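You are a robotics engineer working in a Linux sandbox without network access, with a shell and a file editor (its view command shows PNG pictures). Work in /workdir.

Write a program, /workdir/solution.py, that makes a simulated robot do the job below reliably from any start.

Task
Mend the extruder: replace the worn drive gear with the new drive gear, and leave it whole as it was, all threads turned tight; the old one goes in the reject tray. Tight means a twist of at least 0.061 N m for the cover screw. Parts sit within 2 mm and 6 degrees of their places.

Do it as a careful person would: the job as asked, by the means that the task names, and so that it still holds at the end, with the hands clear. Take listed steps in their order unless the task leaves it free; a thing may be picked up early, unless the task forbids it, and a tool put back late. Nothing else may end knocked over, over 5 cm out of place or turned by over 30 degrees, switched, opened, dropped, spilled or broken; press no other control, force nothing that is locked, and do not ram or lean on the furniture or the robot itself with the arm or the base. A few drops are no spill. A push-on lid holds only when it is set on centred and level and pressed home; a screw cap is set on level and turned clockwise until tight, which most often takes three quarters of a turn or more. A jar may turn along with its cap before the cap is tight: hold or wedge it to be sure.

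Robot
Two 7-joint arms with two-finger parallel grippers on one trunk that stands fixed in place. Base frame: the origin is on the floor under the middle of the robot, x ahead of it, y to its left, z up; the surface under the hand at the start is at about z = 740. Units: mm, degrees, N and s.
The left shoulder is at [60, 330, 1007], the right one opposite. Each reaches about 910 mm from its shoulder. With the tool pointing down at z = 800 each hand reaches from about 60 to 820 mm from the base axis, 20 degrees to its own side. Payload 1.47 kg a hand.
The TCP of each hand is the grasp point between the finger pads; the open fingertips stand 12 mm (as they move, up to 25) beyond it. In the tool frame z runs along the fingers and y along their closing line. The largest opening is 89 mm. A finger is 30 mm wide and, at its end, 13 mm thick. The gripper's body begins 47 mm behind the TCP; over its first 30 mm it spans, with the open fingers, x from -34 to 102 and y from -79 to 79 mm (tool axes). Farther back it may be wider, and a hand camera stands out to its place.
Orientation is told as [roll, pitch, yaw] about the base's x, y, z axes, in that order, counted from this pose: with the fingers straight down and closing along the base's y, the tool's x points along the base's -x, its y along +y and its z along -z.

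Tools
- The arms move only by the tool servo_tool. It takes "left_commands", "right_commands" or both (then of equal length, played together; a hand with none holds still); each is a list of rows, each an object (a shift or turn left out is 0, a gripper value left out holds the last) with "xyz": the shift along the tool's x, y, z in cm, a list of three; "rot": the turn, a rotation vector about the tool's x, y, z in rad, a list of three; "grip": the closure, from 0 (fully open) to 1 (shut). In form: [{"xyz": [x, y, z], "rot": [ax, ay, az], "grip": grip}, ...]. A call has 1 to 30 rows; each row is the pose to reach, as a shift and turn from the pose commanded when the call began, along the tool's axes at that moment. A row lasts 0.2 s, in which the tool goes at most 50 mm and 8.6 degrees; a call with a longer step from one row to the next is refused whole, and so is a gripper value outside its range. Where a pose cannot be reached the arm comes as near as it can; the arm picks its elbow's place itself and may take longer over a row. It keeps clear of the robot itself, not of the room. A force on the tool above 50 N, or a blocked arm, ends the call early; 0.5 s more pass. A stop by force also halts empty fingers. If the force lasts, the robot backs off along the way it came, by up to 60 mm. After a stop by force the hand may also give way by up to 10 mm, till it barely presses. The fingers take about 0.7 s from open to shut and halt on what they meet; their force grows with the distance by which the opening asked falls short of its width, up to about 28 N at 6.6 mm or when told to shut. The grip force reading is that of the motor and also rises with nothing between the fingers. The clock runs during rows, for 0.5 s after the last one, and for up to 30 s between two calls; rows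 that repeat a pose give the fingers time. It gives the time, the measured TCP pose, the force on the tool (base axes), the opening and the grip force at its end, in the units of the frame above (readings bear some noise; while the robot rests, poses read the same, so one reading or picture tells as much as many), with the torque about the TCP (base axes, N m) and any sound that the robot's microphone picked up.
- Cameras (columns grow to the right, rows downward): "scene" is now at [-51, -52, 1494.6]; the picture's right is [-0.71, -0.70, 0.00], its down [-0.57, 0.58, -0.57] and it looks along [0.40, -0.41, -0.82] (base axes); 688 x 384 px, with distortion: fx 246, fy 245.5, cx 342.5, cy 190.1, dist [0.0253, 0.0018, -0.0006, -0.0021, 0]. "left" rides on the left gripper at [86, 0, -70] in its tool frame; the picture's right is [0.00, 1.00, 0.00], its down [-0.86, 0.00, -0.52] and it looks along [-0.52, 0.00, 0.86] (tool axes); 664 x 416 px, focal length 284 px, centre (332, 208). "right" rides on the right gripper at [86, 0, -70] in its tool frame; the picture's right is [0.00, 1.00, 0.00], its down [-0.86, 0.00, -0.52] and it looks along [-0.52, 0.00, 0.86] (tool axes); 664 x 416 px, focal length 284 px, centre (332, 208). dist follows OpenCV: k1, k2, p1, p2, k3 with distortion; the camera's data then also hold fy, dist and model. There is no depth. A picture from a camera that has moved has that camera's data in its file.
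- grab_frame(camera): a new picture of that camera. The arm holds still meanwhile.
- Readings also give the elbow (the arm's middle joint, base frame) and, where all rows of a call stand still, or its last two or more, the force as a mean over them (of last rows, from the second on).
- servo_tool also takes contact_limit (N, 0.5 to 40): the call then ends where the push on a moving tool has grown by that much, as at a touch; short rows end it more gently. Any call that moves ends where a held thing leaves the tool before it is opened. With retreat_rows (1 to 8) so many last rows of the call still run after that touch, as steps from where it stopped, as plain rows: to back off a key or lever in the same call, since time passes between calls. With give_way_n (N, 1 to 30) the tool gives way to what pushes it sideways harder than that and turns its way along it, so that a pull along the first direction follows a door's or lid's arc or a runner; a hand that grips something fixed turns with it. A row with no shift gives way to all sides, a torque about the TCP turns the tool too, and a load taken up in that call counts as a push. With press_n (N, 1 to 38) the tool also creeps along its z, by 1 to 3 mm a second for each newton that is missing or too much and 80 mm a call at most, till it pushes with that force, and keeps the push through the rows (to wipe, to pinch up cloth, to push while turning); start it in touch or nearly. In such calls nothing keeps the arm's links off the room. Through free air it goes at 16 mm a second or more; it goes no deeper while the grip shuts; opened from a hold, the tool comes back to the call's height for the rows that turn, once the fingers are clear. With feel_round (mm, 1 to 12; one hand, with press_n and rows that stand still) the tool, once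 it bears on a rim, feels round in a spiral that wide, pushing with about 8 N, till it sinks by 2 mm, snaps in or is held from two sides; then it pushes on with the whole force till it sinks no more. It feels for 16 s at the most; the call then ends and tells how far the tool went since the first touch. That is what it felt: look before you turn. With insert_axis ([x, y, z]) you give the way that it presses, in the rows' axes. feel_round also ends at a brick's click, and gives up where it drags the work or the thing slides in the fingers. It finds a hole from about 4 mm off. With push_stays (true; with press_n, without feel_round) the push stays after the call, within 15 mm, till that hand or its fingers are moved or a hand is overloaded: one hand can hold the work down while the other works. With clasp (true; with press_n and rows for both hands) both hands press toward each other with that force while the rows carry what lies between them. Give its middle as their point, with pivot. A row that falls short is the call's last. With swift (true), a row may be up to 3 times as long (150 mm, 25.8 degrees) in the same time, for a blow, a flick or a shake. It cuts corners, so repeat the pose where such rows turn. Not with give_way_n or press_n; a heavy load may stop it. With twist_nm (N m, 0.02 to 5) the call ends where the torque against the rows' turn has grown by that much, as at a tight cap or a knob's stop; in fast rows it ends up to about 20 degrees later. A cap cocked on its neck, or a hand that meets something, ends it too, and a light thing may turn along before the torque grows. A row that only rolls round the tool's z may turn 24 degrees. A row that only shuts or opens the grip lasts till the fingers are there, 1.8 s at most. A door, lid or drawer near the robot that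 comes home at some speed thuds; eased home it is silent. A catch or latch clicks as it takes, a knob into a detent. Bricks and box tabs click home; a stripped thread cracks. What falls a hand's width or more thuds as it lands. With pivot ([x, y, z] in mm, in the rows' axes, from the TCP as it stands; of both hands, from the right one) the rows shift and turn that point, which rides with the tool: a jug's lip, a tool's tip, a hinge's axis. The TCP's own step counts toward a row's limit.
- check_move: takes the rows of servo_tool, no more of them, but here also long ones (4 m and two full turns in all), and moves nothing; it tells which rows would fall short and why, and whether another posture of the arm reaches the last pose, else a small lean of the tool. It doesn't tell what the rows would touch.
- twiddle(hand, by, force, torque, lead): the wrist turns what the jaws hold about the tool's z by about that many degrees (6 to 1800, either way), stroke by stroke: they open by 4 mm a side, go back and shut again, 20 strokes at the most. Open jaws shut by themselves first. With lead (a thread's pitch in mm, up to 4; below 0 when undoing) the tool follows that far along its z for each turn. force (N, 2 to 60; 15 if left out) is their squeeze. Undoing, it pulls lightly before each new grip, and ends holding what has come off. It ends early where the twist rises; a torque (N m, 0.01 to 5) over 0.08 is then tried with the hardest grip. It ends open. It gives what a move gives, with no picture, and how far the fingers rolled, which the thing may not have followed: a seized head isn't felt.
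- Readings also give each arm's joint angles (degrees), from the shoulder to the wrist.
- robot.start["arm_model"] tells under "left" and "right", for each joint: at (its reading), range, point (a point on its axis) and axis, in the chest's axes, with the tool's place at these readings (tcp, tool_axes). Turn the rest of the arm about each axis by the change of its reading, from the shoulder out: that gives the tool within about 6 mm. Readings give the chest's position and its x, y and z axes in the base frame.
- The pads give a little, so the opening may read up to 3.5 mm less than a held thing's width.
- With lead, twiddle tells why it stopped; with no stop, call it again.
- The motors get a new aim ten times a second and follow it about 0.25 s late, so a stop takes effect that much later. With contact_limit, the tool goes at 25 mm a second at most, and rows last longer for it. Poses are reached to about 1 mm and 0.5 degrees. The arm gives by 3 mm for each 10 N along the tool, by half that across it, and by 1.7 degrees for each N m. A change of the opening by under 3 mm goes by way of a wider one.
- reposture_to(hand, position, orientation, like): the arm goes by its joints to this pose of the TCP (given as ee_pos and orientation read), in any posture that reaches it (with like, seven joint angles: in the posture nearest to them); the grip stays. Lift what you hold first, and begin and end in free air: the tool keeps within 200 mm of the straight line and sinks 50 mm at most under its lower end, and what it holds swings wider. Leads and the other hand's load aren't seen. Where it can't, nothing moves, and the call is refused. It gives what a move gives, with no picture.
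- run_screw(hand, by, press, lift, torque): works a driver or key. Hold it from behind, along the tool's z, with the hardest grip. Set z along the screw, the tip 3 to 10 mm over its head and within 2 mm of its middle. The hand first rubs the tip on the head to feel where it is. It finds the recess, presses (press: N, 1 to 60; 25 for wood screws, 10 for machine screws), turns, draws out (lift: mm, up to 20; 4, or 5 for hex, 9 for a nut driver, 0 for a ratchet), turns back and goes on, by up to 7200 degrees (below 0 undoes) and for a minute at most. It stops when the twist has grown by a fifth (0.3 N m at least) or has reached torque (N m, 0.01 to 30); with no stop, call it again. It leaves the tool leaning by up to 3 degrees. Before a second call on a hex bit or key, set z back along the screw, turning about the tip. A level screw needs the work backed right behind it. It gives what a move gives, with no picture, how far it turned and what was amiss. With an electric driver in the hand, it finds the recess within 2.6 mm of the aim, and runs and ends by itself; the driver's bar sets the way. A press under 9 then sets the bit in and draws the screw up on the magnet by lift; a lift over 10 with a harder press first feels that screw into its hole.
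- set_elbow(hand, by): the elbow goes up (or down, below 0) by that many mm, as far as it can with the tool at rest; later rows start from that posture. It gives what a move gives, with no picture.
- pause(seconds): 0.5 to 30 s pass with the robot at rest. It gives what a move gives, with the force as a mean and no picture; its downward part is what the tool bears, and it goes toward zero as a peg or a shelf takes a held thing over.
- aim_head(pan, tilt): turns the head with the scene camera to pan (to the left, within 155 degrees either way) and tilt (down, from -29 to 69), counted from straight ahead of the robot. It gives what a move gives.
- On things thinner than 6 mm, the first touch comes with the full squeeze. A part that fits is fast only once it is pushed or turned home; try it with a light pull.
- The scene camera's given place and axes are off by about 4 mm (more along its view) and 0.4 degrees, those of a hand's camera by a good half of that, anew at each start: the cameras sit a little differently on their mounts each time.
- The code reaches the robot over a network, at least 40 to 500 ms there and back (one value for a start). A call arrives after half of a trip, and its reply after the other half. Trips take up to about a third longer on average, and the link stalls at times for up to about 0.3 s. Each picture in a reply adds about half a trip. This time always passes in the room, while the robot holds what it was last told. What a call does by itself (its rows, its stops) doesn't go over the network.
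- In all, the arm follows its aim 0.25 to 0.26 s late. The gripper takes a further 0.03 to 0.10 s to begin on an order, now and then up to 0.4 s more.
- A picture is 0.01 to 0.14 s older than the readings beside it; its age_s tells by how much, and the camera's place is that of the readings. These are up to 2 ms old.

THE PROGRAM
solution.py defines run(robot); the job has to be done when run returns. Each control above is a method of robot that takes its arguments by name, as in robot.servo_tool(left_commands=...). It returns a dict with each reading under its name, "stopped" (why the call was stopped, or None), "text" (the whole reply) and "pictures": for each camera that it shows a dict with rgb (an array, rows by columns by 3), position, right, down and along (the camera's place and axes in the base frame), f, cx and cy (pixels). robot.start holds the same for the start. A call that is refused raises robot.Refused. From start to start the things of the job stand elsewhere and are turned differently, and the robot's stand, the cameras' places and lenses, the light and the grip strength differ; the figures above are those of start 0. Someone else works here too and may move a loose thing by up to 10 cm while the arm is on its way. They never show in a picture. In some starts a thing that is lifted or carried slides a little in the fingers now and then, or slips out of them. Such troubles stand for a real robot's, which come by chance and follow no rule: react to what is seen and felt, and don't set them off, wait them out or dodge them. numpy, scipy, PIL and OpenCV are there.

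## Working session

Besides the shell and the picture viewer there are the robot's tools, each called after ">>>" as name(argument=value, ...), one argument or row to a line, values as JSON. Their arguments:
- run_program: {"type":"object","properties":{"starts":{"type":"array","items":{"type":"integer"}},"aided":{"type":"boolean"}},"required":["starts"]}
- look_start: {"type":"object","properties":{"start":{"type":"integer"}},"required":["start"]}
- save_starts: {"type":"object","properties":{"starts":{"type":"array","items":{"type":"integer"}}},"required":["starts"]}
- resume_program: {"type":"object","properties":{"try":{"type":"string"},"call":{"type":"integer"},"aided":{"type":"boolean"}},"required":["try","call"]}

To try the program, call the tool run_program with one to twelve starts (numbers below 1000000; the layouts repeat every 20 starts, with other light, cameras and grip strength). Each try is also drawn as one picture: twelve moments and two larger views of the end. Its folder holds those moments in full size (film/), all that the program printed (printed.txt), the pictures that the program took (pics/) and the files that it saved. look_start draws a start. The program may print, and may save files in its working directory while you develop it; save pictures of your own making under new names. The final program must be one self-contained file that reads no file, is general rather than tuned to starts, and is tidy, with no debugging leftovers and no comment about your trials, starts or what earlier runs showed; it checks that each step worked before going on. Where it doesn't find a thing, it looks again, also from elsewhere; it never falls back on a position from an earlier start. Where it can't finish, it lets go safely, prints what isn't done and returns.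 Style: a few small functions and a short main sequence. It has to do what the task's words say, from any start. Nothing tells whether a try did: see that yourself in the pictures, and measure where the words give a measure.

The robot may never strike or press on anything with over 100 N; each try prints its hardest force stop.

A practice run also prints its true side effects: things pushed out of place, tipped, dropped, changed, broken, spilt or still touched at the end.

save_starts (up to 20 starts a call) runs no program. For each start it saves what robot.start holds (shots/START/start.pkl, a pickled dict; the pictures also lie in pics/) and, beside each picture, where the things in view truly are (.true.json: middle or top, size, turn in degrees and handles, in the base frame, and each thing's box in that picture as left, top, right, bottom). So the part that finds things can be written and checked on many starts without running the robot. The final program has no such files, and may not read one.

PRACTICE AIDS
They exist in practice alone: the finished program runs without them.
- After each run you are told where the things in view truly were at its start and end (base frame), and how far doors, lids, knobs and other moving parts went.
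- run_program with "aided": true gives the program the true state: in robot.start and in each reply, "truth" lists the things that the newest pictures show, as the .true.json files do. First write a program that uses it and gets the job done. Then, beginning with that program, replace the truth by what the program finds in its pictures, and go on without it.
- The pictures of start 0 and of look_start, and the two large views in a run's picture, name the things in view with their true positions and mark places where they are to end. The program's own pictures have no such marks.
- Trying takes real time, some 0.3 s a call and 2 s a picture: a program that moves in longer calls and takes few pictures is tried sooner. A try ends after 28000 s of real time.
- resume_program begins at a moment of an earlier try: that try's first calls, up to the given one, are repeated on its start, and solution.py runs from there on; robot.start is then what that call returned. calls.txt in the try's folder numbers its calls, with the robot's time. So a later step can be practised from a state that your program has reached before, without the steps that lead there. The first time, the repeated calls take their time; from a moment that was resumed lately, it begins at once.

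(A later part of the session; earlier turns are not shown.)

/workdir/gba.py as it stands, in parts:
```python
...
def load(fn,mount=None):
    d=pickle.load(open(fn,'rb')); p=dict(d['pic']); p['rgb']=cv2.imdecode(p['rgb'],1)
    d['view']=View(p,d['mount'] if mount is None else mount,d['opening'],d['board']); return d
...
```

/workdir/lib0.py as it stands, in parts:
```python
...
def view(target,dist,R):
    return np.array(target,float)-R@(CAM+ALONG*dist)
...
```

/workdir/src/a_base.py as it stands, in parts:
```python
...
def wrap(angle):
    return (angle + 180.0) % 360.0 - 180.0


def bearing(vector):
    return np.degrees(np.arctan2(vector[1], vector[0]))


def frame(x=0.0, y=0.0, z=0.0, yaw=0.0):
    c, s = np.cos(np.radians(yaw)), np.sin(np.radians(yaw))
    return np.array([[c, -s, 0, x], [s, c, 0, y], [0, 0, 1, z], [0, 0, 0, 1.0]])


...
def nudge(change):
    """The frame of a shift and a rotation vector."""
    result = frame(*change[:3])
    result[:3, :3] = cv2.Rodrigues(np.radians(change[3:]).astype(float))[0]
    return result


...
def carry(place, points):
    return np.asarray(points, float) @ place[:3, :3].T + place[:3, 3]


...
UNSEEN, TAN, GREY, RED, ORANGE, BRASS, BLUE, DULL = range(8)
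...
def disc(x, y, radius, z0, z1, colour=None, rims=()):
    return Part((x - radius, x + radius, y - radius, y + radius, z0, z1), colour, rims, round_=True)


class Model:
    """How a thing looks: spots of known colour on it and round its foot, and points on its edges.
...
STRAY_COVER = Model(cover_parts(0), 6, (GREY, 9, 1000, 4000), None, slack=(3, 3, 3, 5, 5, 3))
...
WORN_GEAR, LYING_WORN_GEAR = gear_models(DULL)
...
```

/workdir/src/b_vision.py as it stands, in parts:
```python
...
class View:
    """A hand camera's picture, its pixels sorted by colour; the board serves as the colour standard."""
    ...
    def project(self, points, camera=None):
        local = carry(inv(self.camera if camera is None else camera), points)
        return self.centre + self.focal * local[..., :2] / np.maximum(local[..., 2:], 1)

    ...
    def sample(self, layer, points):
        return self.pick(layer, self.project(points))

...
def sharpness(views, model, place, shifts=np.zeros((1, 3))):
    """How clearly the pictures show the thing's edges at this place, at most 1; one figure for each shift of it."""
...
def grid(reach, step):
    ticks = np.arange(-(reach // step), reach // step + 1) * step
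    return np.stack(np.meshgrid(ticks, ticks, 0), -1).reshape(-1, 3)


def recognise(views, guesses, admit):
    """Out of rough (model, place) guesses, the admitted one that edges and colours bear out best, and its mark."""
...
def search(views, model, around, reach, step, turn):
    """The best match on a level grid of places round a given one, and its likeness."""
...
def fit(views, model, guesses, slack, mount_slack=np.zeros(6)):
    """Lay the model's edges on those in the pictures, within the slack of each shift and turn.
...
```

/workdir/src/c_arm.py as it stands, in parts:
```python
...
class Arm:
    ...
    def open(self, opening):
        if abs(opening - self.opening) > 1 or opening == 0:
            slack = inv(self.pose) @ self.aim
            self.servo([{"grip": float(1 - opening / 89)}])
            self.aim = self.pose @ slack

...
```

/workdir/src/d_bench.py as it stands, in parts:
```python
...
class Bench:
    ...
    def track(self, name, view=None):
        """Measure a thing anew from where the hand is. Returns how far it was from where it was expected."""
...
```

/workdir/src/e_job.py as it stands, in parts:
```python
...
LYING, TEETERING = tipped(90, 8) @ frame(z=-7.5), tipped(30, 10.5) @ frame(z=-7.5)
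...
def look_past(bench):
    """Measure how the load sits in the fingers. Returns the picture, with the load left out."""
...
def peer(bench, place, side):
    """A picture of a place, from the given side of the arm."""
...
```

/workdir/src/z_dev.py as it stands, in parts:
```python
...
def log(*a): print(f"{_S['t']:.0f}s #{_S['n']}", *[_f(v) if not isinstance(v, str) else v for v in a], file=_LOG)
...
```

```bash
cd /workdir; (dmesg 2>/dev/null | grep -i -E "oom|killed" | tail -4 | cut -c1-200); python - <<'EOF'
exec(open('gba.py').read().split("if __name__")[0])
d=load(glob.glob('runs/030_start31/*track.pkl')[0]); v=d['view']
print({k:(a.dtype.name,round(a.nbytes/1e6,1)) for k,a in vars(v).items() if isinstance(a,np.ndarray) and a.nbytes>1e4})
for s in (32,38,40,41,45): print(s,len(glob.glob(f'runs/030_start{s}/*.pkl')),end='; ')
EOF
for s in 31 32 33 35 36 37 38 40 41 44 45 49; do echo "--$s"; grep -E "FAULT|SEEK|ORACLE|SNAG" runs/030_start$s/log.txt | grep -v "held thing left" | tr -s ' ' | sed 's/\.0,/,/g; s/\.0\]/]/g' | uniq -f2 | head -11| cut -c1-130; done
```

```text
{'image': ('float32', 3.3), 'free': ('uint8', 0.3), 'colours': ('uint8', 0.3), 'tones': ('float32', 3.3), 'lighter': ('float32', 1.1), 'rough': ('float32', 1.1)}
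32 38; 38 28; 40 35; 41 36; 45 33; --31
272s #58 FAULT cover [441.7 -16.4 818.7 -39.7 0.2 -0. ]
348s #94 SEEK WRONG None T[442, -15, 759]-44.0/13
364s #102 ORACLE [441.6 -15.1 754.7 -44.8 9.5 1.9] 0.53 T[442, -15, 759]-44.0/13
428s #134 FAULT worn gear [518.2 -64.9 813.2 -57.6 0. -0.2]
448s #146 SEEK ok [518.4 -65.3 746.4 0. 0. -0. ] T[518, -65, 755]-58.0/0
534s #188 FAULT new gear [401.2 53.9 848.9 -39.6 0. 0.1]
556s #200 SEEK ok [403.8 52.8 746.8 0. 0. -0. ] T[404, 53, 755]76.0/0
647s #243 FAULT cover [449.5 34.5 855.1 -41.1 5.1 0.2]
755s #279 SEEK WRONG None T[441, 46, 764]-48.0/0
776s #287 ORACLE [439.1 44.2 758.9 -47.5 -1.4 1.9] 0.41 T[441, 46, 764]-48.0/0
776s #287 SNAG no arm has a clear way there
--32
199s #34 SNAG the screw has not come loose: it turns too hard, or the strokes slip, at about 0.04 N m
312s #76 FAULT cover [468.4 55.3 838.2 -96.4 -0.2 -0.2]
404s #112 SEEK WRONG None T[470, 54, 824]-98.0/0
429s #120 ORACLE [469.2 54.2 819.1 -97.5 -0.1 -1.1] 0.52 T[470, 54, 824]-98.0/0
486s #155 FAULT worn gear [468.7 55.7 818.9 -96.1 -0.1 -0.1]
507s #167 SEEK ok [468.9 54.6 804.7 0. 0. -0. ] T[469, 54, 813]-118.0/0
601s #211 FAULT new gear [510.6 300.5 847.5 -63.3 0. -0. ]
623s #223 SEEK ok [510.3 300.5 747.6 0. 0. -0. ] T[510, 300, 755]148.0/0
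--33
281s #56 FAULT cover [ 493.8 139.4 855.8 -101. -0.2 0. ]
367s #92 SEEK WRONG None T[494, 138, 760]-101.0/21
388s #100 ORACLE [ 493.6 138.1 748.4 -100.9 1.5 6.6] 0.42 T[494, 138, 760]-101.0/21
425s #114 FAULT worn gear [532.8 142.1 847.8 -82.1 0.2 -0.1]
480s #134 SEEK ok [527.3 115.4 746.2 0. 0. -0. ] T[527, 116, 755]61.0/180
510s #142 SNAG the worn gear is not where it was
563s #161 SEEK ok [527.6 115.5 746.8 0. 0. -0. ] T[527, 116, 755]61.0/180
697s #201 FAULT new gear [381.9 347.9 837.9 128.6 0.2 0.1]
728s #213 SEEK ok [382.3 347.2 746. 0. 0. -0. ] T[381, 347, 755]-145.0/0
772s #224 SNAG the new gear is not between the fingers
828s #242 SEEK ok [459.3 402.9 746.9 0. 0. -0. ] T[458, 403, 755]-107.0/0
--35
275s #57 FAULT cover [467.7 68.8 835.2 -64.9 0. 0.1]
375s #96 SEEK WRONG None T[469, 71, 824]-65.0/0
399s #104 ORACLE [468.5 69.9 819.4 -65.6 -0. -3.2] 0.31 T[469, 71, 824]-65.0/0
472s #142 FAULT worn gear [467.5 69.4 824.1 -65. -0.1 -0.1]
530s #162 SEEK ok [468.5 62. 814.2 0. -0. 57.3] T[476, 61, 812]-171.0/90
530s #162 SNAG no arm has a clear way there
670s #194 SEEK WRONG None T[476, 61, 812]-171.0/90
716s #202 ORACLE [476.6 67.4 812.3 -91. -0. 57.3] 0.29 T[476, 61, 812]-171.0/90
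716s #202 SNAG no arm has a clear way there
862s #236 SEEK WRONG None T[476, 61, 812]-171.0/90
899s #244 ORACLE [ 484. 65.1 812.6 -151. 0. 57.3] 0.47 T[476, 61, 812]-171.0/90
--36
260s #53 FAULT cover [ 547.7 -14.9 836.5 -138.9 0. -0.2]
304s #75 SEEK ok [ 548.6 -15.9 820.5 -140.3 0.7 0. ] T[549, -18, 824]-140.0/0
328s #87 FAULT cover [ 547.6 -16.8 831.9 -140.1 0.1 0.1]
374s #107 SEEK ok [ 554.6 -23.7 821.3 -139.6 -1.4 -1.3] T[556, -26, 824]-139.0/0
411s #124 SNAG the cover does not come off
--37
268s #55 FAULT cover [466.4 107.3 835.5 -75.7 0.1 0.4]
361s #92 SEEK WRONG None T[468, 107, 824]-75.0/0
385s #100 ORACLE [467.6 106.7 819.2 -74.9 -0.3 -1.3] 0.29 T[468, 107, 824]-75.0/0
415s #118 SNAG the cover does not come off
--38
265s #58 FAULT cover [434.1 -30.9 843.5 -84.2 -0.1 -0.2]
303s #78 SEEK ok [434.6 -31.4 747.7 -82.9 0.3 -2.1] T[436, -31, 752]-83.0/0
334s #95 FAULT worn gear [467. -0.4 822.8 -96.5 -0. -0.1]
464s #131 SEEK ok [484.5 -31.2 754. 0. 0. 57.3] T[492, -32, 756]-101.0/90
503s #142 SNAG the fingers have met something over the worn gear
--40
258s #54 FAULT cover [ 324.9 -148. 837.6 -35.6 0.1 0.1]
358s #92 SEEK WRONG None T[324, -146, 824]-35.0/0
386s #100 ORACLE [ 323.2 -147.9 820.5 -35.3 -0.2 0.3] 0.48 T[324, -146, 824]-35.0/0
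504s #158 FAULT worn gear [ 323.4 -147.2 818.6 -34.9 -0.4 -0.2]
524s #170 SEEK ok [ 323.3 -146.8 805.7 0. 0. -0. ] T[324, -147, 813]-36.0/0
--41
329s #77 FAULT cover [ 440.2 207.6 816. -104.2 0. -0. ]
412s #113 SEEK WRONG None T[442, 209, 759]-104.0/18
434s #121 ORACLE [ 441.3 207.6 752.3 -103.2 -1.1 -14.5] 0.63 T[442, 209, 759]-104.0/18
471s #139 FAULT worn gear [ 455.4 108.2 846.2 -104.6 0.1 -0.1]
529s #160 SEEK ok [452.3 109.4 811.6 160. -0. 57.3] T[445, 111, 812]-105.0/90
529s #160 SNAG no arm has a clear way there
591s #176 SEEK ok [452.3 109. 810.9 160. -0. 57.3] T[445, 111, 812]-105.0/90
591s #176 SNAG no arm has a clear way there
--44
279s #53 FAULT cover [ 461. 118.8 840.2 -133.2 0.1 0.1]
373s #90 SEEK WRONG None T[463, 116, 824]-135.0/0
396s #98 ORACLE [ 461.4 118.1 821.3 -134.6 -2.3 0.2] 0.41 T[463, 116, 824]-135.0/0
424s #113 FAULT cover [ 461.5 118.7 835.2 -134.7 0.6 -0.3]
473s #134 SEEK ok [ 461.3 118.3 822. -133.7 6. 0.5] T[462, 117, 827]-134.0/6
549s #173 FAULT worn gear [ 460.9 116.8 823.6 -135.6 0. -0. ]
684s #209 SEEK WRONG None T[460, 117, 822]-139.0/20
732s #217 ORACLE [452.7 123.1 820.8 -39. 0. 57.3] 0.32 T[460, 117, 822]-139.0/20
732s #217 SNAG no arm has a clear way there
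880s #249 SEEK WRONG None T[460, 117, 822]-139.0/20
916s #257 ORACLE [ 464.4 123.6 821.6 -119. -0. 57.3] 0.39 T[460, 117, 822]-139.0/20
--45
266s #52 FAULT cover [417.6 -64.9 839.5 -78.2 0.4 -0.1]
362s #88 SEEK WRONG None T[418, -64, 824]-78.0/0
388s #96 ORACLE [417. -65.2 819.9 -77.9 0.5 -0.2] 0.32 T[418, -64, 824]-78.0/0
470s #139 FAULT worn gear [416.4 -64.3 845.2 -78.4 0. -0. ]
534s #159 SEEK ok [407.6 -58. 812.7 20. 0. 57.3] T[414, -54, 812]-169.0/90
534s #159 SNAG no arm has a clear way there
--49
256s #55 FAULT cover [506.9 120.4 842.3 -72. 0.1 -0. ]
364s #108 SEEK WRONG None T[508, 124, 759]-75.0/17
383s #116 ORACLE [507.5 121.9 753.4 -74.7 -1.4 -15.4] 0.54 T[508, 124, 759]-75.0/17
409s #130 FAULT worn gear [535.9 47.6 824. -71.7 -0.1 -0. ]
428s #142 SEEK ok [535.7 47.8 804.8 0. 0. -0. ] T[535, 48, 813]-73.0/0
509s #184 FAULT new gear [464.6 335.9 765.8 -31.4 0.2 -0.1]
529s #196 SEEK ok [464.7 336. 745. 0. 0. -0. ] T[464, 336, 755]-21.0/0
595s #236 FAULT cover [506.1 122.5 771. -73.9 -0.2 -16.7]
711s #272 SEEK WRONG None T[507, 124, 759]-74.0/17
737s #280 ORACLE [505.6 121.6 752.7 -72.4 -2.2 -7.5] 0.39 T[507, 124, 759]-74.0/17
737s #280 SNAG no arm has a clear way there
```

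```bash
cd /workdir && export W=175; ./L 030_start33 "^728s" 9; echo; ./L 030_start36 "^37[0-9]s" 16; echo; ./L 030_start32 "== undo" 60 | grep -E "twiddle|SNAG|standing|feel ->" | head -14; grep -h -B1 -A1 "left the tool" runs/02[569]_*/log.txt | tr -s ' ' | cut -c1-150
```

```text
728s #212 swing -> None left [389.7 354.2 907.7 74.2 30. ] [ 1. -34. 12. 133. -24. 79. 89.] [ -3. -26. 15. 155. -31. 51. 105.]
728s #213 examine new gear -> ( [382.3 347.2 746. 0.] 0.56) T[381, 347, 755]-145.0/0
728s #213 SEEK ok [382.3 347.2 746. 0.] T[381, 347, 755]-145.0/0
754s #216 swing -> None left [389.9 353.3 907.7 218.8 45. ] [ -61. 7. 46. 96. 15. 120. -151.] [ -57. 16. 44. 117. 9. 92. -154.]
754s #217 track new gear -> 0.50 [ 381.8 347.4 746. -101.2] T[381, 347, 755]-145.0/0
763s #221 track new gear -> 0.55 [ 382.3 347.5 746. -101.2] T[381, 347, 755]-145.0/0
770s #223 feel -> 0.00 [390. 353.7 778.3 218.8 45. ] [389.8 353.2 778.8 218.7 45.1]
772s #224 SNAG the new gear is not between the fingers
777s #226 let_go -> None

374s #106 swing -> None right [512.6 -50.3 907.5 101.7 15. ] [ 28. 4. -2. 95. 15. 78. -79.] [ 28. 12. -1. 113. 19. 52. -86.]
374s #107 examine cover -> ( [ 554.6 -23.7 821.3 -139.6 -1.4 -1.3] 0.48) T[556, -26, 824]-139.0/0
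374s #107 SEEK ok [ 554.6 -23.7 821.3 -139.6 -1.4 -1.3] T[556, -26, 824]-139.0/0
390s #110 swing -> None right [559.3 -28.4 907.5 -49.6 -1.4] [31. 4. -0. 92. 1. 85. 80.] [32. 26. -1. 92. 2. 64. 80.]
390s #111 track cover -> 2.13 [ 555. -24.6 820. -139.6 -0.4 -0.3] T[556, -26, 824]-139.0/0
394s #115 track cover -> 0.36 [ 555.2 -24.3 820. -139.7 -0.5 -0.2] T[556, -26, 824]-139.0/0
398s #117 feel -> 0.00 [559.3 -29. 845.4 -49.7 -0.5] [559.7 -29.4 845.6 -49.6 -0.5]
405s #120 > {'cl': 3.0} right [559.7, -30.4, 860.1] F [-0.3, -0.1, -12] w 42.10 el -235 7 (right hand): touch
405s #120 feel -> 14.68 [559.3 -29. 845.4 -49.7 -0.5] [559.7 -29.8 860.1 -49.6 -0.3]
411s #124 SNAG the cover does not come off
411s #124 let_go -> None
416s #127 swing -> None right [552.2 -18.8 907.5 -49. 0. ] [32. 4. 0. 92. 0. 83. 81.] [32. 24. 0. 95. -0. 61. 82.]
416s #128 spot extruder -> True [ 562.4 -35.4 747.5 -140.9] T[563, -36, 786]-140.0/0
416s #128 track extruder -> 27.38 [ 562.9 -36.2 747.5 -140.] T[563, -36, 786]-140.0/0
423s #131 swing -> None right [566.8 -40.7 907.5 -50. 0. ] [30. 4. 0. 92. 0. 83. 80.] [30. 25. -0. 94. 0. 61. 80.]
423s #132 track extruder -> 0.42 [ 563.1 -35.8 747.5 -140.] T[563, -36, 786]-140.0/0

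65s #31 feel -> 4.22 [488.3 51.9 850. -6.7 0. ] [490.3 51.9 854.3 -6.4 0.1]
141s #33 > twiddle {'by': -1800} left [488.9, 51.4, 858.8] F [-1, 0, -0.2] w 13.60 rolled -1070.0 el 173 
199s #34 > twiddle {'by': -1800} left [489.2, 51, 861.7] F [0.1, 1.2, -0.6] w 14.00 rolled -541.0 el 233 it turns too hard, or the strokes slip, at about 0.04 N m
199s #34 SNAG the screw has not come loose: it turns too hard, or the strokes slip, at about 0.04 N m
224s #50 feel -> 4.16 [489.1 52.4 850. -6.4 0. ] [489.5 53. 854.2 -6.3 -0. ]
229s #53 feel -> 5.80 [489.5 52.9 855.7 -6.8 0. ] [489. 53.8 861.5 -6.8 -0. ]
232s #55 screw_standing -> 3.30
280s #57 > twiddle {'by': -1800} left [488.3, 51.5, 865.6] F [0.1, 0.5, -0.1] w 7.20 rolled -710.0 el 174 it has come off its thread and is still held
282s #58 feel -> 3.00 [488.1 52. 857.5 164. 0.2] [488.8 52. 860.5 164.1 0.1]
308s #74 feel -> 0.00 [474.3 53.9 844.7 -6.6 0. ] [473.4 54.4 844.5 -6.7 -0.2]
315s #78 SNAG the left arm was stopped: the held thing left the tool
446s #130 feel -> 0.00 [474.5 54. 844.7 -6.6 0. ] [474.1 53.1 845.2 -6.4 0.1]
409s #125 look_past new gear -> ( [ -0. 4. 35. -90. 30.8]) (1.9)
412s #126 > servo_tool {} right [343.6, -148.4, 885.6] F [0.7, 0.2, -0.2] w 0.00 rolled None heard None el -311 stopped in row 6 (right hand): the hel
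412s #126 SNAG the right arm was stopped: stopped in row 6 (right hand): the held thing left the tool; the commanded pose is now the measured one
415s #128 END real 506.02
--
298s #77 feel -> 0.00 [522. 206.2 838.6 169. 30. ] [521.6 206.2 838.3 168.9 29.9] (2.1)
301s #79 > servo_tool {} left [522.6, 205.8, 860.2] F [-0.9, -0.2, 0.6] w 0.20 rolled None heard pop el 361 stopped in row 7 (left hand): the held thi
301s #79 SNAG the left arm was stopped: stopped in row 7 (left hand): the held thing left the tool; the commanded pose is now the measured one
304s #82 END real 554.63
--
355s #97 feel -> 0.00 [450.6 125.2 840.3 165.1 22. ] [451.1 125.2 841.2 165.3 22. ] (2.0)
358s #99 > servo_tool {} right [451.0, 124.8, 862.2] F [0.0, 0.1, -0.2] w 0.10 rolled None heard pop el -207 stopped in row 7 (right hand): the held t
358s #99 SNAG the right arm was stopped: stopped in row 7 (right hand): the held thing left the tool; the commanded pose is now the measured one
361s #101 let_go -> None (2.4)
--
424s #129 SNAG the new gear is not between the fingers
425s #130 > servo_tool {} right [343.8, -146.4, 806.2] F [0.4, 0.2, 0.6] w 0.00 rolled None heard None el -306 stopped in row 1 (right hand): the held
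425s #130 SNAG the right arm was stopped: stopped in row 1 (right hand): the held thing left the tool; the commanded pose is now the measured one
429s #132 let_go -> None (2.0)
```

```bash
cd /workdir && python - <<'EOF'
import glob,re
for f in sorted(glob.glob('runs/02[89]_*/log.txt')+glob.glob('runs/030_*/log.txt')):
    L=open(f).read().split('\n'); o=f[5:16]; 
    for l in L:
        if '=====' in l and ('lift' in l): o+=' |'
        m=re.search(r"twiddle \{'by': (-?\d+)\} (\w)\w+ \[([^\]]*)\].* w (\S+) rolled (\S+)",l)
        if m: o+=f" {m[2]}{float(m[3].split(',')[2])-z0:.1f}/{float(m[5]):.0f}"
        m=re.search(r"servo_tool \{'contact_limit': 2.5\} \w+ \[([^\]]*)\].* w (\S+)",l)
        if m and float(m[2])>10: z0=float(m[1].split(',')[2])
        m=re.search(r"screw_standing -> (\S+)",l)
        if m: o+=f' s{float(m[1]):.1f}'
    print(o)
EOF
```

```text
028_start13 l2.5/-880 l5.8/-900 l11.0/-410 |
028_start14 r2.9/-900 r5.1/-900 r11.5/-400 |
028_start16 r1.5/-900 r4.9/-900 r10.9/-540 | s4.8 r3.4/1090 r1.1/1080 r1.1/11 s0.0
028_start18 r3.6/-920 r5.2/-930 r10.8/-360 |
029_start13 l3.3/-1060 l5.8/-900 l12.0/-350 | s4.6 l3.0/1100 l0.8/1032
029_start14 r2.7/-900 r5.3/-900 r11.3/-540 | s4.7 r4.0/1210 r1.1/900 r1.3/65 s0.0
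029_start18 r3.0/-910 r5.5/-940 r11.7/-360 | s5.0 r3.4/1050 r1.6/1080 r1.1/184 s0.0
029_start19 r3.1/-890 r5.4/-900 r11.3/-540 | s5.0 l2.8/1080 l1.2/1080 l1.2/158 s0.3
029_start21 r2.6/-880 r4.9/-890 r11.2/-540 |
029_start22 r3.3/-1080 r5.5/-930 r11.7/-180 | s4.7 l3.7/1070 l1.8/1080 l1.5/42 s0.1
029_start24 r3.5/-1080 r5.6/-900 r12.4/-360 | s4.7 l2.0/1220 l0.8/981 s-0.2
029_start25 r2.6/-890 r4.9/-910 r11.6/-540 | s4.7 r3.5/1070 r1.7/855 r1.1/234 s0.0
029_start27 r3.4/-1060 r5.9/-900 r11.4/-360 |
029_start28 l3.2/-900 l4.7/-900 l11.3/-360 | s4.6 l3.4/1080 l1.6/1080 l1.5/12 s-0.2
029_start3/ l3.9/-1060 l5.7/-900 l11.8/-360 | s5.0 l3.6/1090 l1.3/1100 l1.6/2 s0.0
029_start30 l3.0/-900 l5.4/-900 l11.9/-360 | s4.7 l3.7/1070 l0.8/1090 l0.7/22 s0.0
030_start31 r3.3/-1070 r5.5/-900 r11.6/-360 |
030_start32 l4.4/-1070 l7.3/-541 s3.3 l11.3/-710 |
030_start33 l3.2/-880 l5.2/-900 l12.6/-540 |
030_start35 r3.6/-900 r5.0/-920 r11.5/-360 |
030_start36 r2.5/-1070 r5.8/-910 r12.9/-360 |
030_start37 r3.2/-910 r5.1/-920 r11.3/-360 |
030_start38 r3.1/-920 r5.3/-930 r11.1/-360 |
030_start40 r3.1/-900 r5.3/-900 r11.6/-360 |
030_start41 r4.1/-1060 r6.0/-890 r12.0/-360 |
030_start44 r1.4/-900 r5.1/-900 r10.8/-540 |
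030_start45 r3.1/-1070 r5.3/-910 r10.3/-180 |
030_start49 r3.5/-910 r5.5/-910 r11.9/-360 |
```

```bash
cd /workdir && cat > u5.py <<'EOF'
exec(open('gba.py').read().split("if __name__")[0])
def crop(fn,name,half=75,size=300):
    d=load(fn); v=d['view']; c=np.array(d['truth'][name]['centre']); u=v.project(c); dd=carry(inv(v.camera),c)[2]; s=size/2/(half*284/dd)
    return cv2.warpAffine(v.image.astype(np.uint8),np.array([[s,0,size/2-s*u[0]],[0,s,size/2-s*u[1]]]),(size,size),flags=cv2.INTER_CUBIC)
def first(run,after,n=2):
    return [f for f in sorted(glob.glob(f'runs/{run}/*peer.pkl')) if int(f.split('/')[-1][:3])>after][:n]
if __name__=='__main__':
    rows=[]
    for name,half,L in (('extruder cover',70,[('030_start35',57),('030_start44',113),('030_start31',58),('030_start31',243),('030_start33',56),('030_start49',55)]),('worn drive gear',40,[('030_start35',142),('030_start44',173),('030_start41',139),('030_start45',139),('030_start38',95),('030_start33',114)])):
        ims=[np.vstack([crop(f,name,half,260) for f in first(*a)]) for a in L]; rows.append(np.hstack(ims))
    cv2.imwrite('o.png',np.vstack(rows)[...,::-1])
EOF
python u5.py
```

```text
(no output)
```

View /workdir/o.png

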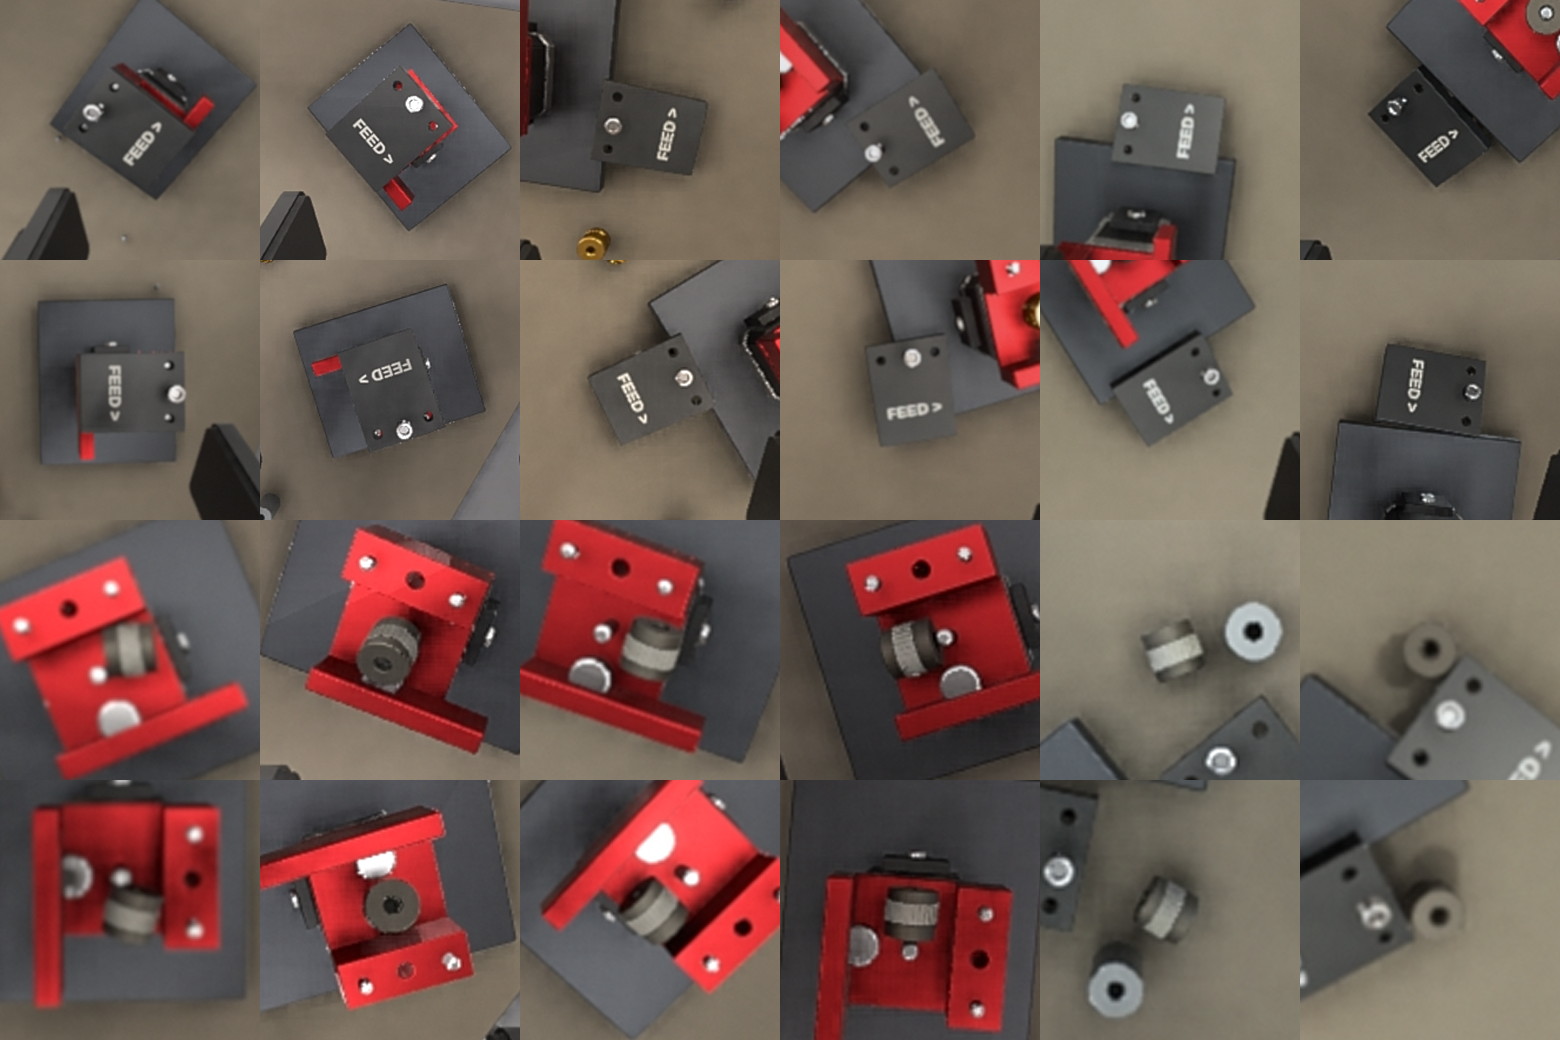

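```bash
cd /workdir && cat > u6.py <<'EOF'
exec(open('u5.py').read().split("if __name__")[0])
ims=[];faces=[]
for run in ('029_start14','029_start24','029_start28'):
  for fn in sorted(glob.glob(f'runs/{run}/*look_past.pkl'))[:2]:
    d=load(fn); v=d['view']; P=d['pose']@inv(d['grip'])
    # unrolled side that faces the camera
    eye=carry(inv(P),v.camera[:3,3]); a0=np.arctan2(eye[1],eye[0])
    c=carry(P,[0,0,7.5]); u=v.project(c); dd=carry(inv(v.camera),c)[2]; s=120/(14*284/dd)
    im=cv2.warpAffine(v.image.astype(np.uint8),np.array([[s,0,120-s*u[0]],[0,s,120-s*u[1]]]),(240,240),flags=cv2.INTER_CUBIC)
    ims.append(im)
for run in ('029_start14','029_start24','029_start28','029_start3','029_start30','029_start18'):
    fn=sorted(glob.glob(f'runs/{run}/*track.pkl'))[0]; d=load(fn); v=d['view']; P=d['places']['extruder']
    g=np.stack(np.meshgrid(np.arange(-30,30,.25),np.arange(32,-28,-.25),81),-1)[:,:,0]
    faces.append(cv2.remap(v.image,v.project(carry(P,g)).astype(np.float32),None,cv2.INTER_CUBIC).clip(0,255).astype(np.uint8))
side=[]
for run in ('029_start14','029_start24','029_start28','029_start3','029_start30','029_start18'):
    best=None
    for fn in sorted(glob.glob(f'runs/{run}/*.pkl')):
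        d=pickle.load(open(fn,'rb')); t=d['truth'].get('new drive gear')
        if not t or t['centre'][2]>757 or d['load']: continue
        w=d['pic']['position']-t['centre']; el=np.degrees(np.arctan2(w[2],norm(w[:2]))); C=np.array([d['pic'][k] for k in('right','down','along')])@-w
        if C[2]>0 and abs(C[0]/C[2])<1.05 and -.68<C[1]/C[2]<.3:
            sc=np.cos(np.radians(el))/norm(w)
            if not best or sc>best[0]: best=(sc,fn)
    side.append(crop(best[1],'new drive gear',16,240))
cv2.imwrite('o.png',np.vstack([np.hstack(ims),np.hstack(side),np.hstack(faces)])[...,::-1])
EOF
python u6.py
```

```text
Traceback (most recent call last):
  File "/workdir/u6.py", line 1, in <module>
    exec(open('u5.py').read().split("if __name__")[0])
    ~~~~^^^^^^^^^^^^^^^^^^^^^^^^^^^^^^^^^^^^^^^^^^^^^^
  File "<string>", line 1
    exec(open('gba.py').read().split("
                                     ^
SyntaxError: unterminated string literal (detected at line 1)
```

View /workdir/o.png

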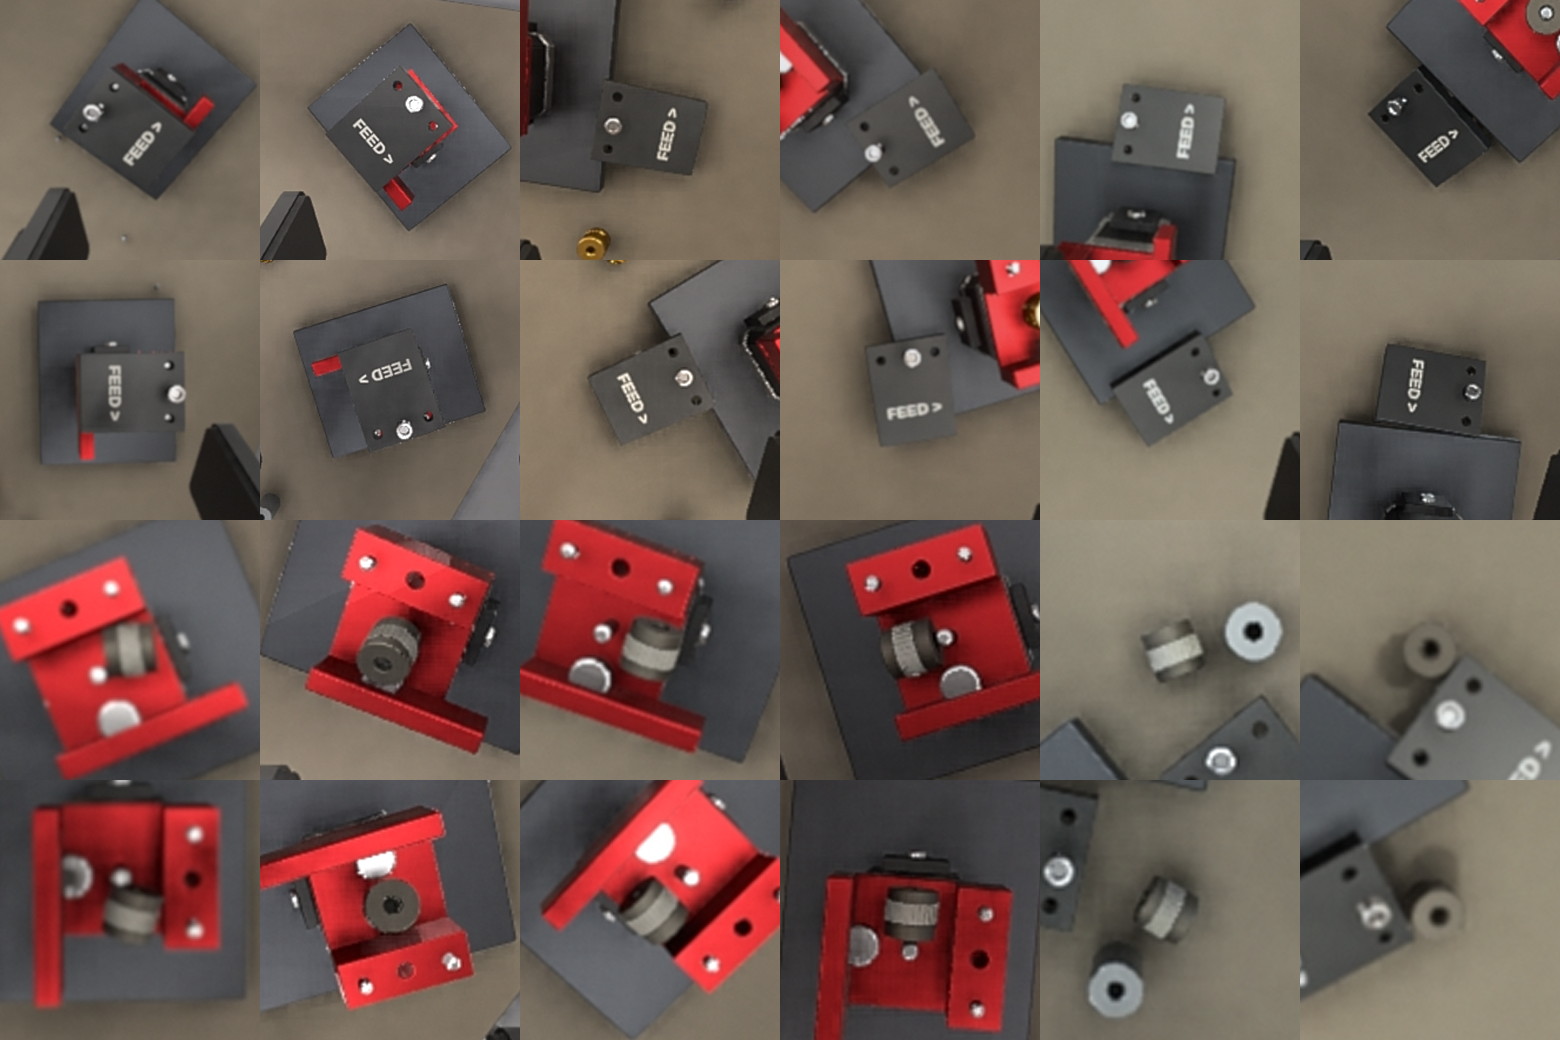

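```bash
cd /workdir && cat > H.py <<'EOF'
import pickle,glob,time,sys,re
exec(''.join(open(f'/workdir/src/{n}.py').read() for n in('a_base','b_vision','c_arm','d_bench','e_job')))
np.set_printoptions(suppress=True,linewidth=200,precision=1)
def tf(t,z=748): return frame(t['centre'][0],t['centre'][1],z,t['yaw'])
def desc(P): return np.r_[P[:3,3],bearing(P[:,0]),np.degrees(P[2,1]),np.degrees(-P[2,0])]
def load(fn,mount=None):
    d=pickle.load(open(fn,'rb')); p=dict(d['pic']); p['rgb']=cv2.imdecode(p['rgb'],1)
    d['view']=View(p,d['mount'] if mount is None else mount,d['opening'],d['board']); return d
def cropv(v,c,half,size,pts=None):
    u=v.project(c); dd=carry(inv(v.camera),c)[2]; s=size/2/(half*284/dd)
    im=cv2.warpAffine(v.image.astype(np.uint8),np.array([[s,0,size/2-s*u[0]],[0,s,size/2-s*u[1]]]),(size,size),flags=cv2.INTER_CUBIC)
    if pts is not None:
        for p in (v.project(pts)-u)*s+size/2: cv2.circle(im,tuple(np.round(p).astype(int)),1,(0,255,0),-1)
    return im
def crop(fn,name,half=75,size=300):
    d=load(fn); return cropv(d['view'],np.array(d['truth'][name]['centre']),half,size)
def num(f): return int(f.split('/')[-1][:3])
def first(run,after,n=2): return [f for f in sorted(glob.glob(f'runs/{run}/*peer.pkl')) if num(f)>after][:n]
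EOF
sed -i "1s/.*/exec(open('H.py').read())/" u6.py; python u6.py
```

```text
(no output)
```

View /workdir/o.png

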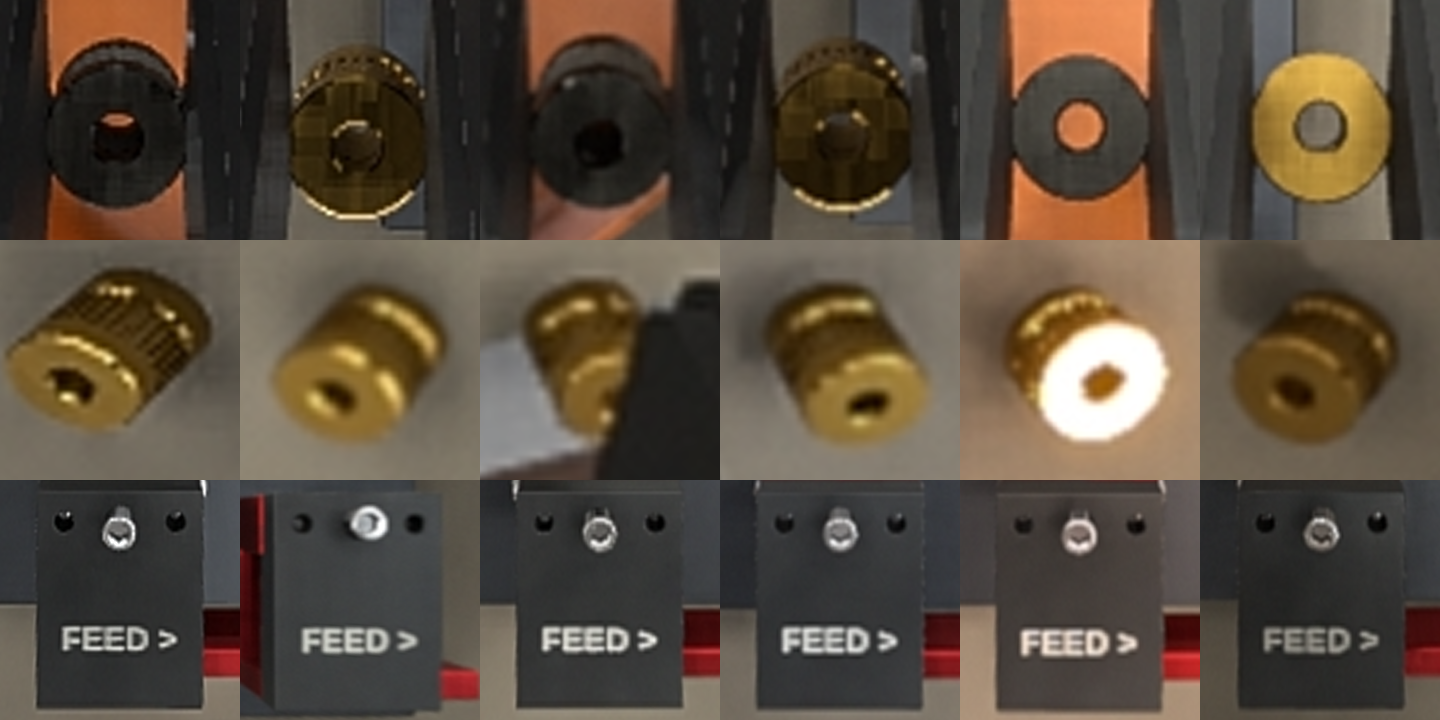

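```bash
cd /workdir && cat > u7.py <<'EOF'
exec(open('H.py').read())
from scipy.optimize import minimize
def field(x0,x1,y0,y1,z): return np.stack(np.meshgrid(np.arange(x0,x1,1.25),np.arange(y0,y1,1.25),z),-1)[:,:,0]
FACE=field(-19,19.1,-24,6,9)
def rectify(view,place,points): return cv2.remap(view.tones,view.project(carry(place,points)).astype(np.float32),None,cv2.INTER_LINEAR)[...,2].copy()
def match_face(views,face,arounds,reach=150):
    def scores(place,points): return np.mean([cv2.matchTemplate(rectify(v,place,points),face,cv2.TM_CCOEFF_NORMED) for v in views],axis=0)
    area=field(-reach,reach,-reach,reach,9); best=[]
    for around,yaw in itertools.product(arounds,range(0,360,12)):
        place=around@frame(yaw=yaw); _,score,_,(col,row)=cv2.minMaxLoc(scores(place,area))
        best.append((score,place@frame(*(area[row,col]-FACE[0,0]))))
    s0,place=max(best,key=lambda m:m[0])
    r=minimize(lambda c:-scores(place@nudge(c*[1,1,1,3,3,3]),FACE)[0,0],np.zeros(6),method='Powell',options={'xtol':.05,'ftol':1e-3})
    return place@nudge(r.x*[1,1,1,3,3,3]),-r.fun,s0
def one(a):
    run,after=a; fs=first(run,after); ds=[load(f) for f in fs]; V=[d['view'] for d in ds]; d=ds[-1]; lev=d['board'][2,3]
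    cal=sorted(glob.glob(f'runs/{run}/*track.pkl'))[0]; c=load(cal); face=rectify(c['view'],c['places']['extruder']@frame(z=72),FACE)
    near=d['places']['cover']; t=time.time()
    P,sc,s0=match_face(V,face,[frame(*near[:2,3],lev+z) for z in (0,5,10,15,72,76,80)])
    Q,_,sup=fit(V,STRAY_COVER,[P]*2,(2,2,2,4,4,2)); T=d['truth']['extruder cover']
    f=lambda P:f"{carry(P,[0,1.5,4.5])-T['centre']} y{wrap(bearing(P[:,0])-T['yaw']):.0f} t{np.degrees(np.arccos(P[2,2])):.0f}"
    return f"{run[4:]} T{T['centre'][2]}/{T['tilt']} {s0:.2f} {sc:.2f} {f(P)} | {sup:.2f} {f(Q)} {time.time()-t:.0f}s"
if __name__=='__main__':
    from multiprocessing import Pool
    L=[]
    for r in sorted(glob.glob('runs/030_*')):
        for m in re.finditer(r'#(\d+) FAULT cover',open(r+'/log.txt').read()): L.append((r[5:],int(m[1])))
    for o in Pool(2).map(one,L): print(o)
EOF
python u7.py
```

```text
start31 T759.0/13 0.91 0.97 [ 0.3  0.2 -4. ] y0 t2 | 0.84 [ 0.6  0.1 -1.4] y-0 t9 5s
start31 T764.0/0 0.94 0.95 [ 0.3 -0.5 -0.5] y1 t1 | 0.68 [-0.2 -0.9  0.7] y0 t3 6s
start32 T824.0/0 0.87 0.94 [0.7 0.1 0.3] y1 t2 | 0.80 [ 0.5 -0.   0.8] y1 t1 6s
start33 T760.0/21 0.88 0.98 [ 0.6 -0.  -0.7] y-0 t20 | 0.85 [ 0.8 -0.5 -1.5] y-0 t19 6s
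start35 T824.0/0 0.84 0.88 [ 0.4 -0.6  0.8] y0 t2 | 0.50 [ 0.5 -0.4  2.4] y-0 t4 6s
start36 T824.0/0 0.75 0.77 [-9.3 17.3 -0.5] y177 t1 | 0.29 [-13.5  16.6   1.5] y178 t5 9s
start36 T824.0/0 0.88 0.96 [-0.   0.6  0.4] y-0 t2 | 0.73 [0.2 0.8 0.8] y-0 t1 6s
start37 T824.0/0 0.82 0.85 [0.5 0.8 0. ] y1 t1 | 0.64 [ 0.9 -0.  -0.4] y1 t0 9s
start38 T752.0/0 0.92 0.97 [-0.   0.8 -2.8] y-1 t2 | 0.89 [-0.1  0.4 -1.4] y0 t3 7s
start40 T824.0/0 0.84 0.85 [-0.4 -1.4  0.1] y-1 t1 | 0.70 [ 0.3 -0.8  0.6] y-0 t1 6s
start41 T759.0/18 0.75 0.82 [-17.4   5.4  -3.1] y-179 t17 | 0.47 [-15.7   3.5  -2.3] y179 t16 7s
start44 T824.0/0 0.84 0.91 [ 0.3  0.7 -0.7] y1 t2 | 0.79 [0.2 0.4 0.1] y0 t0 6s
start44 T827.0/6 0.89 0.95 [-0.2  0.7 -2.5] y0 t3 | 0.79 [ 0.2  0.6 -0.9] y0 t4 6s
start45 T824.0/0 0.79 0.90 [-0.5 -0.7  0.5] y1 t0 | 0.66 [ 0.  -0.7  1.8] y0 t1 6s
start49 T759.0/17 0.81 0.92 [ 0.5  0.6 -1.4] y-1 t16 | 0.77 [ 0.6  0.1 -1.2] y-0 t16 6s
start49 T759.0/17 0.86 0.93 [-0.3  0.  -1.1] y-0 t15 | 0.79 [-0.1 -0.7 -0.7] y0 t16 6s
```

```bash
cd /workdir && cat > u8.py <<'EOF'
exec(open('H.py').read())
prof=[]
for run,after in [('030_start35',142),('030_start41',139),('030_start45',139),('030_start38',95)]:
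    ds=[load(f) for f in first(run,after)]; V=[d['view'] for d in ds]; T=ds[-1]['truth']['worn drive gear']
    m,P,mark=recognise(V,[(LYING_WORN_GEAR,frame(*T['centre'],y)@frame(z=-8)@LYING) for y in range(0,180,10)],lambda *a:True)
    zs=np.arange(-1,16.1,1.); pts=carry(P,np.c_[np.full(len(zs),-8),0*zs,zs])
    print(run,round(mark,2),np.round(np.mean([v.sample(v.lighter,pts) for v in V],0)*10).astype(int))
# post
for run in ('029_start14','029_start18','029_start24','029_start28','029_start3','029_start30','029_start22'):
    ds=[load(f) for f in sorted(glob.glob(f'runs/{run}/*.pkl'))[:12]]; B=ds[-1]['board']; res=[]
    V=[d['view'] for d in ds[6:]+ds[:6] if d['view'].sample(d['view'].free,carry(B,[28,-112,20]))]
    V=[View({**d['pic'],'rgb':cv2.imdecode(d['pic']['rgb'],1)},next((e['mount'] for e in ds[::-1] if e['side']==d['side'])),d['opening'],B) for d in ds]
    V=[v for v in V if v.sample(v.free,carry(B,[28,-112,20]))]
    for h in range(10,34,2):
      for r in (7,8,9):
        M=Model([disc(0,0,r,0,h,GREY,[h]),disc(0,0,2.3,0,h,rims=[h])],3.5,ground=None); s=grid(15,1); mk=sharpness(V,M,B@frame(28,-112),s); res.append((mk.max().round(2),h,r,(s[mk.argmax()][:2]+[28,-112]).tolist()))
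    print(run,len(V),max(res))
EOF
python u8.py
```

```text
030_start35 0.44 [-5 -4 -2 -1  0  1  1  1  2  2  1  1  1  0  0 -4 -8 -9]
030_start41 0.45 [ -6  -2  -1  -1   0   3   3   3   3   3   1  -1  -1  -1  -1  -4 -11 -14]
030_start45 0.49 [ -4  -1  -1   0   1   2   2   2   2   2   2   2   2   2   0  -1 -10 -13]
030_start38 0.48 [-2 -2 -1 -1 -2  0  2  3  3  3  3  1  0 -2 -2 -3 -6 -7]
029_start14 11 (np.float64(0.7), 20, 8, [24, -115])
029_start18 9 (np.float64(0.69), 20, 8, [27, -112])
029_start24 8 (np.float64(0.79), 20, 8, [28, -110])
029_start28 10 (np.float64(0.74), 20, 8, [29, -110])
029_start3 9 (np.float64(0.69), 20, 8, [20, -104])
029_start30 11 (np.float64(0.75), 20, 8, [29, -115])
029_start22 10 (np.float64(0.69), 20, 8, [40, -104])
```

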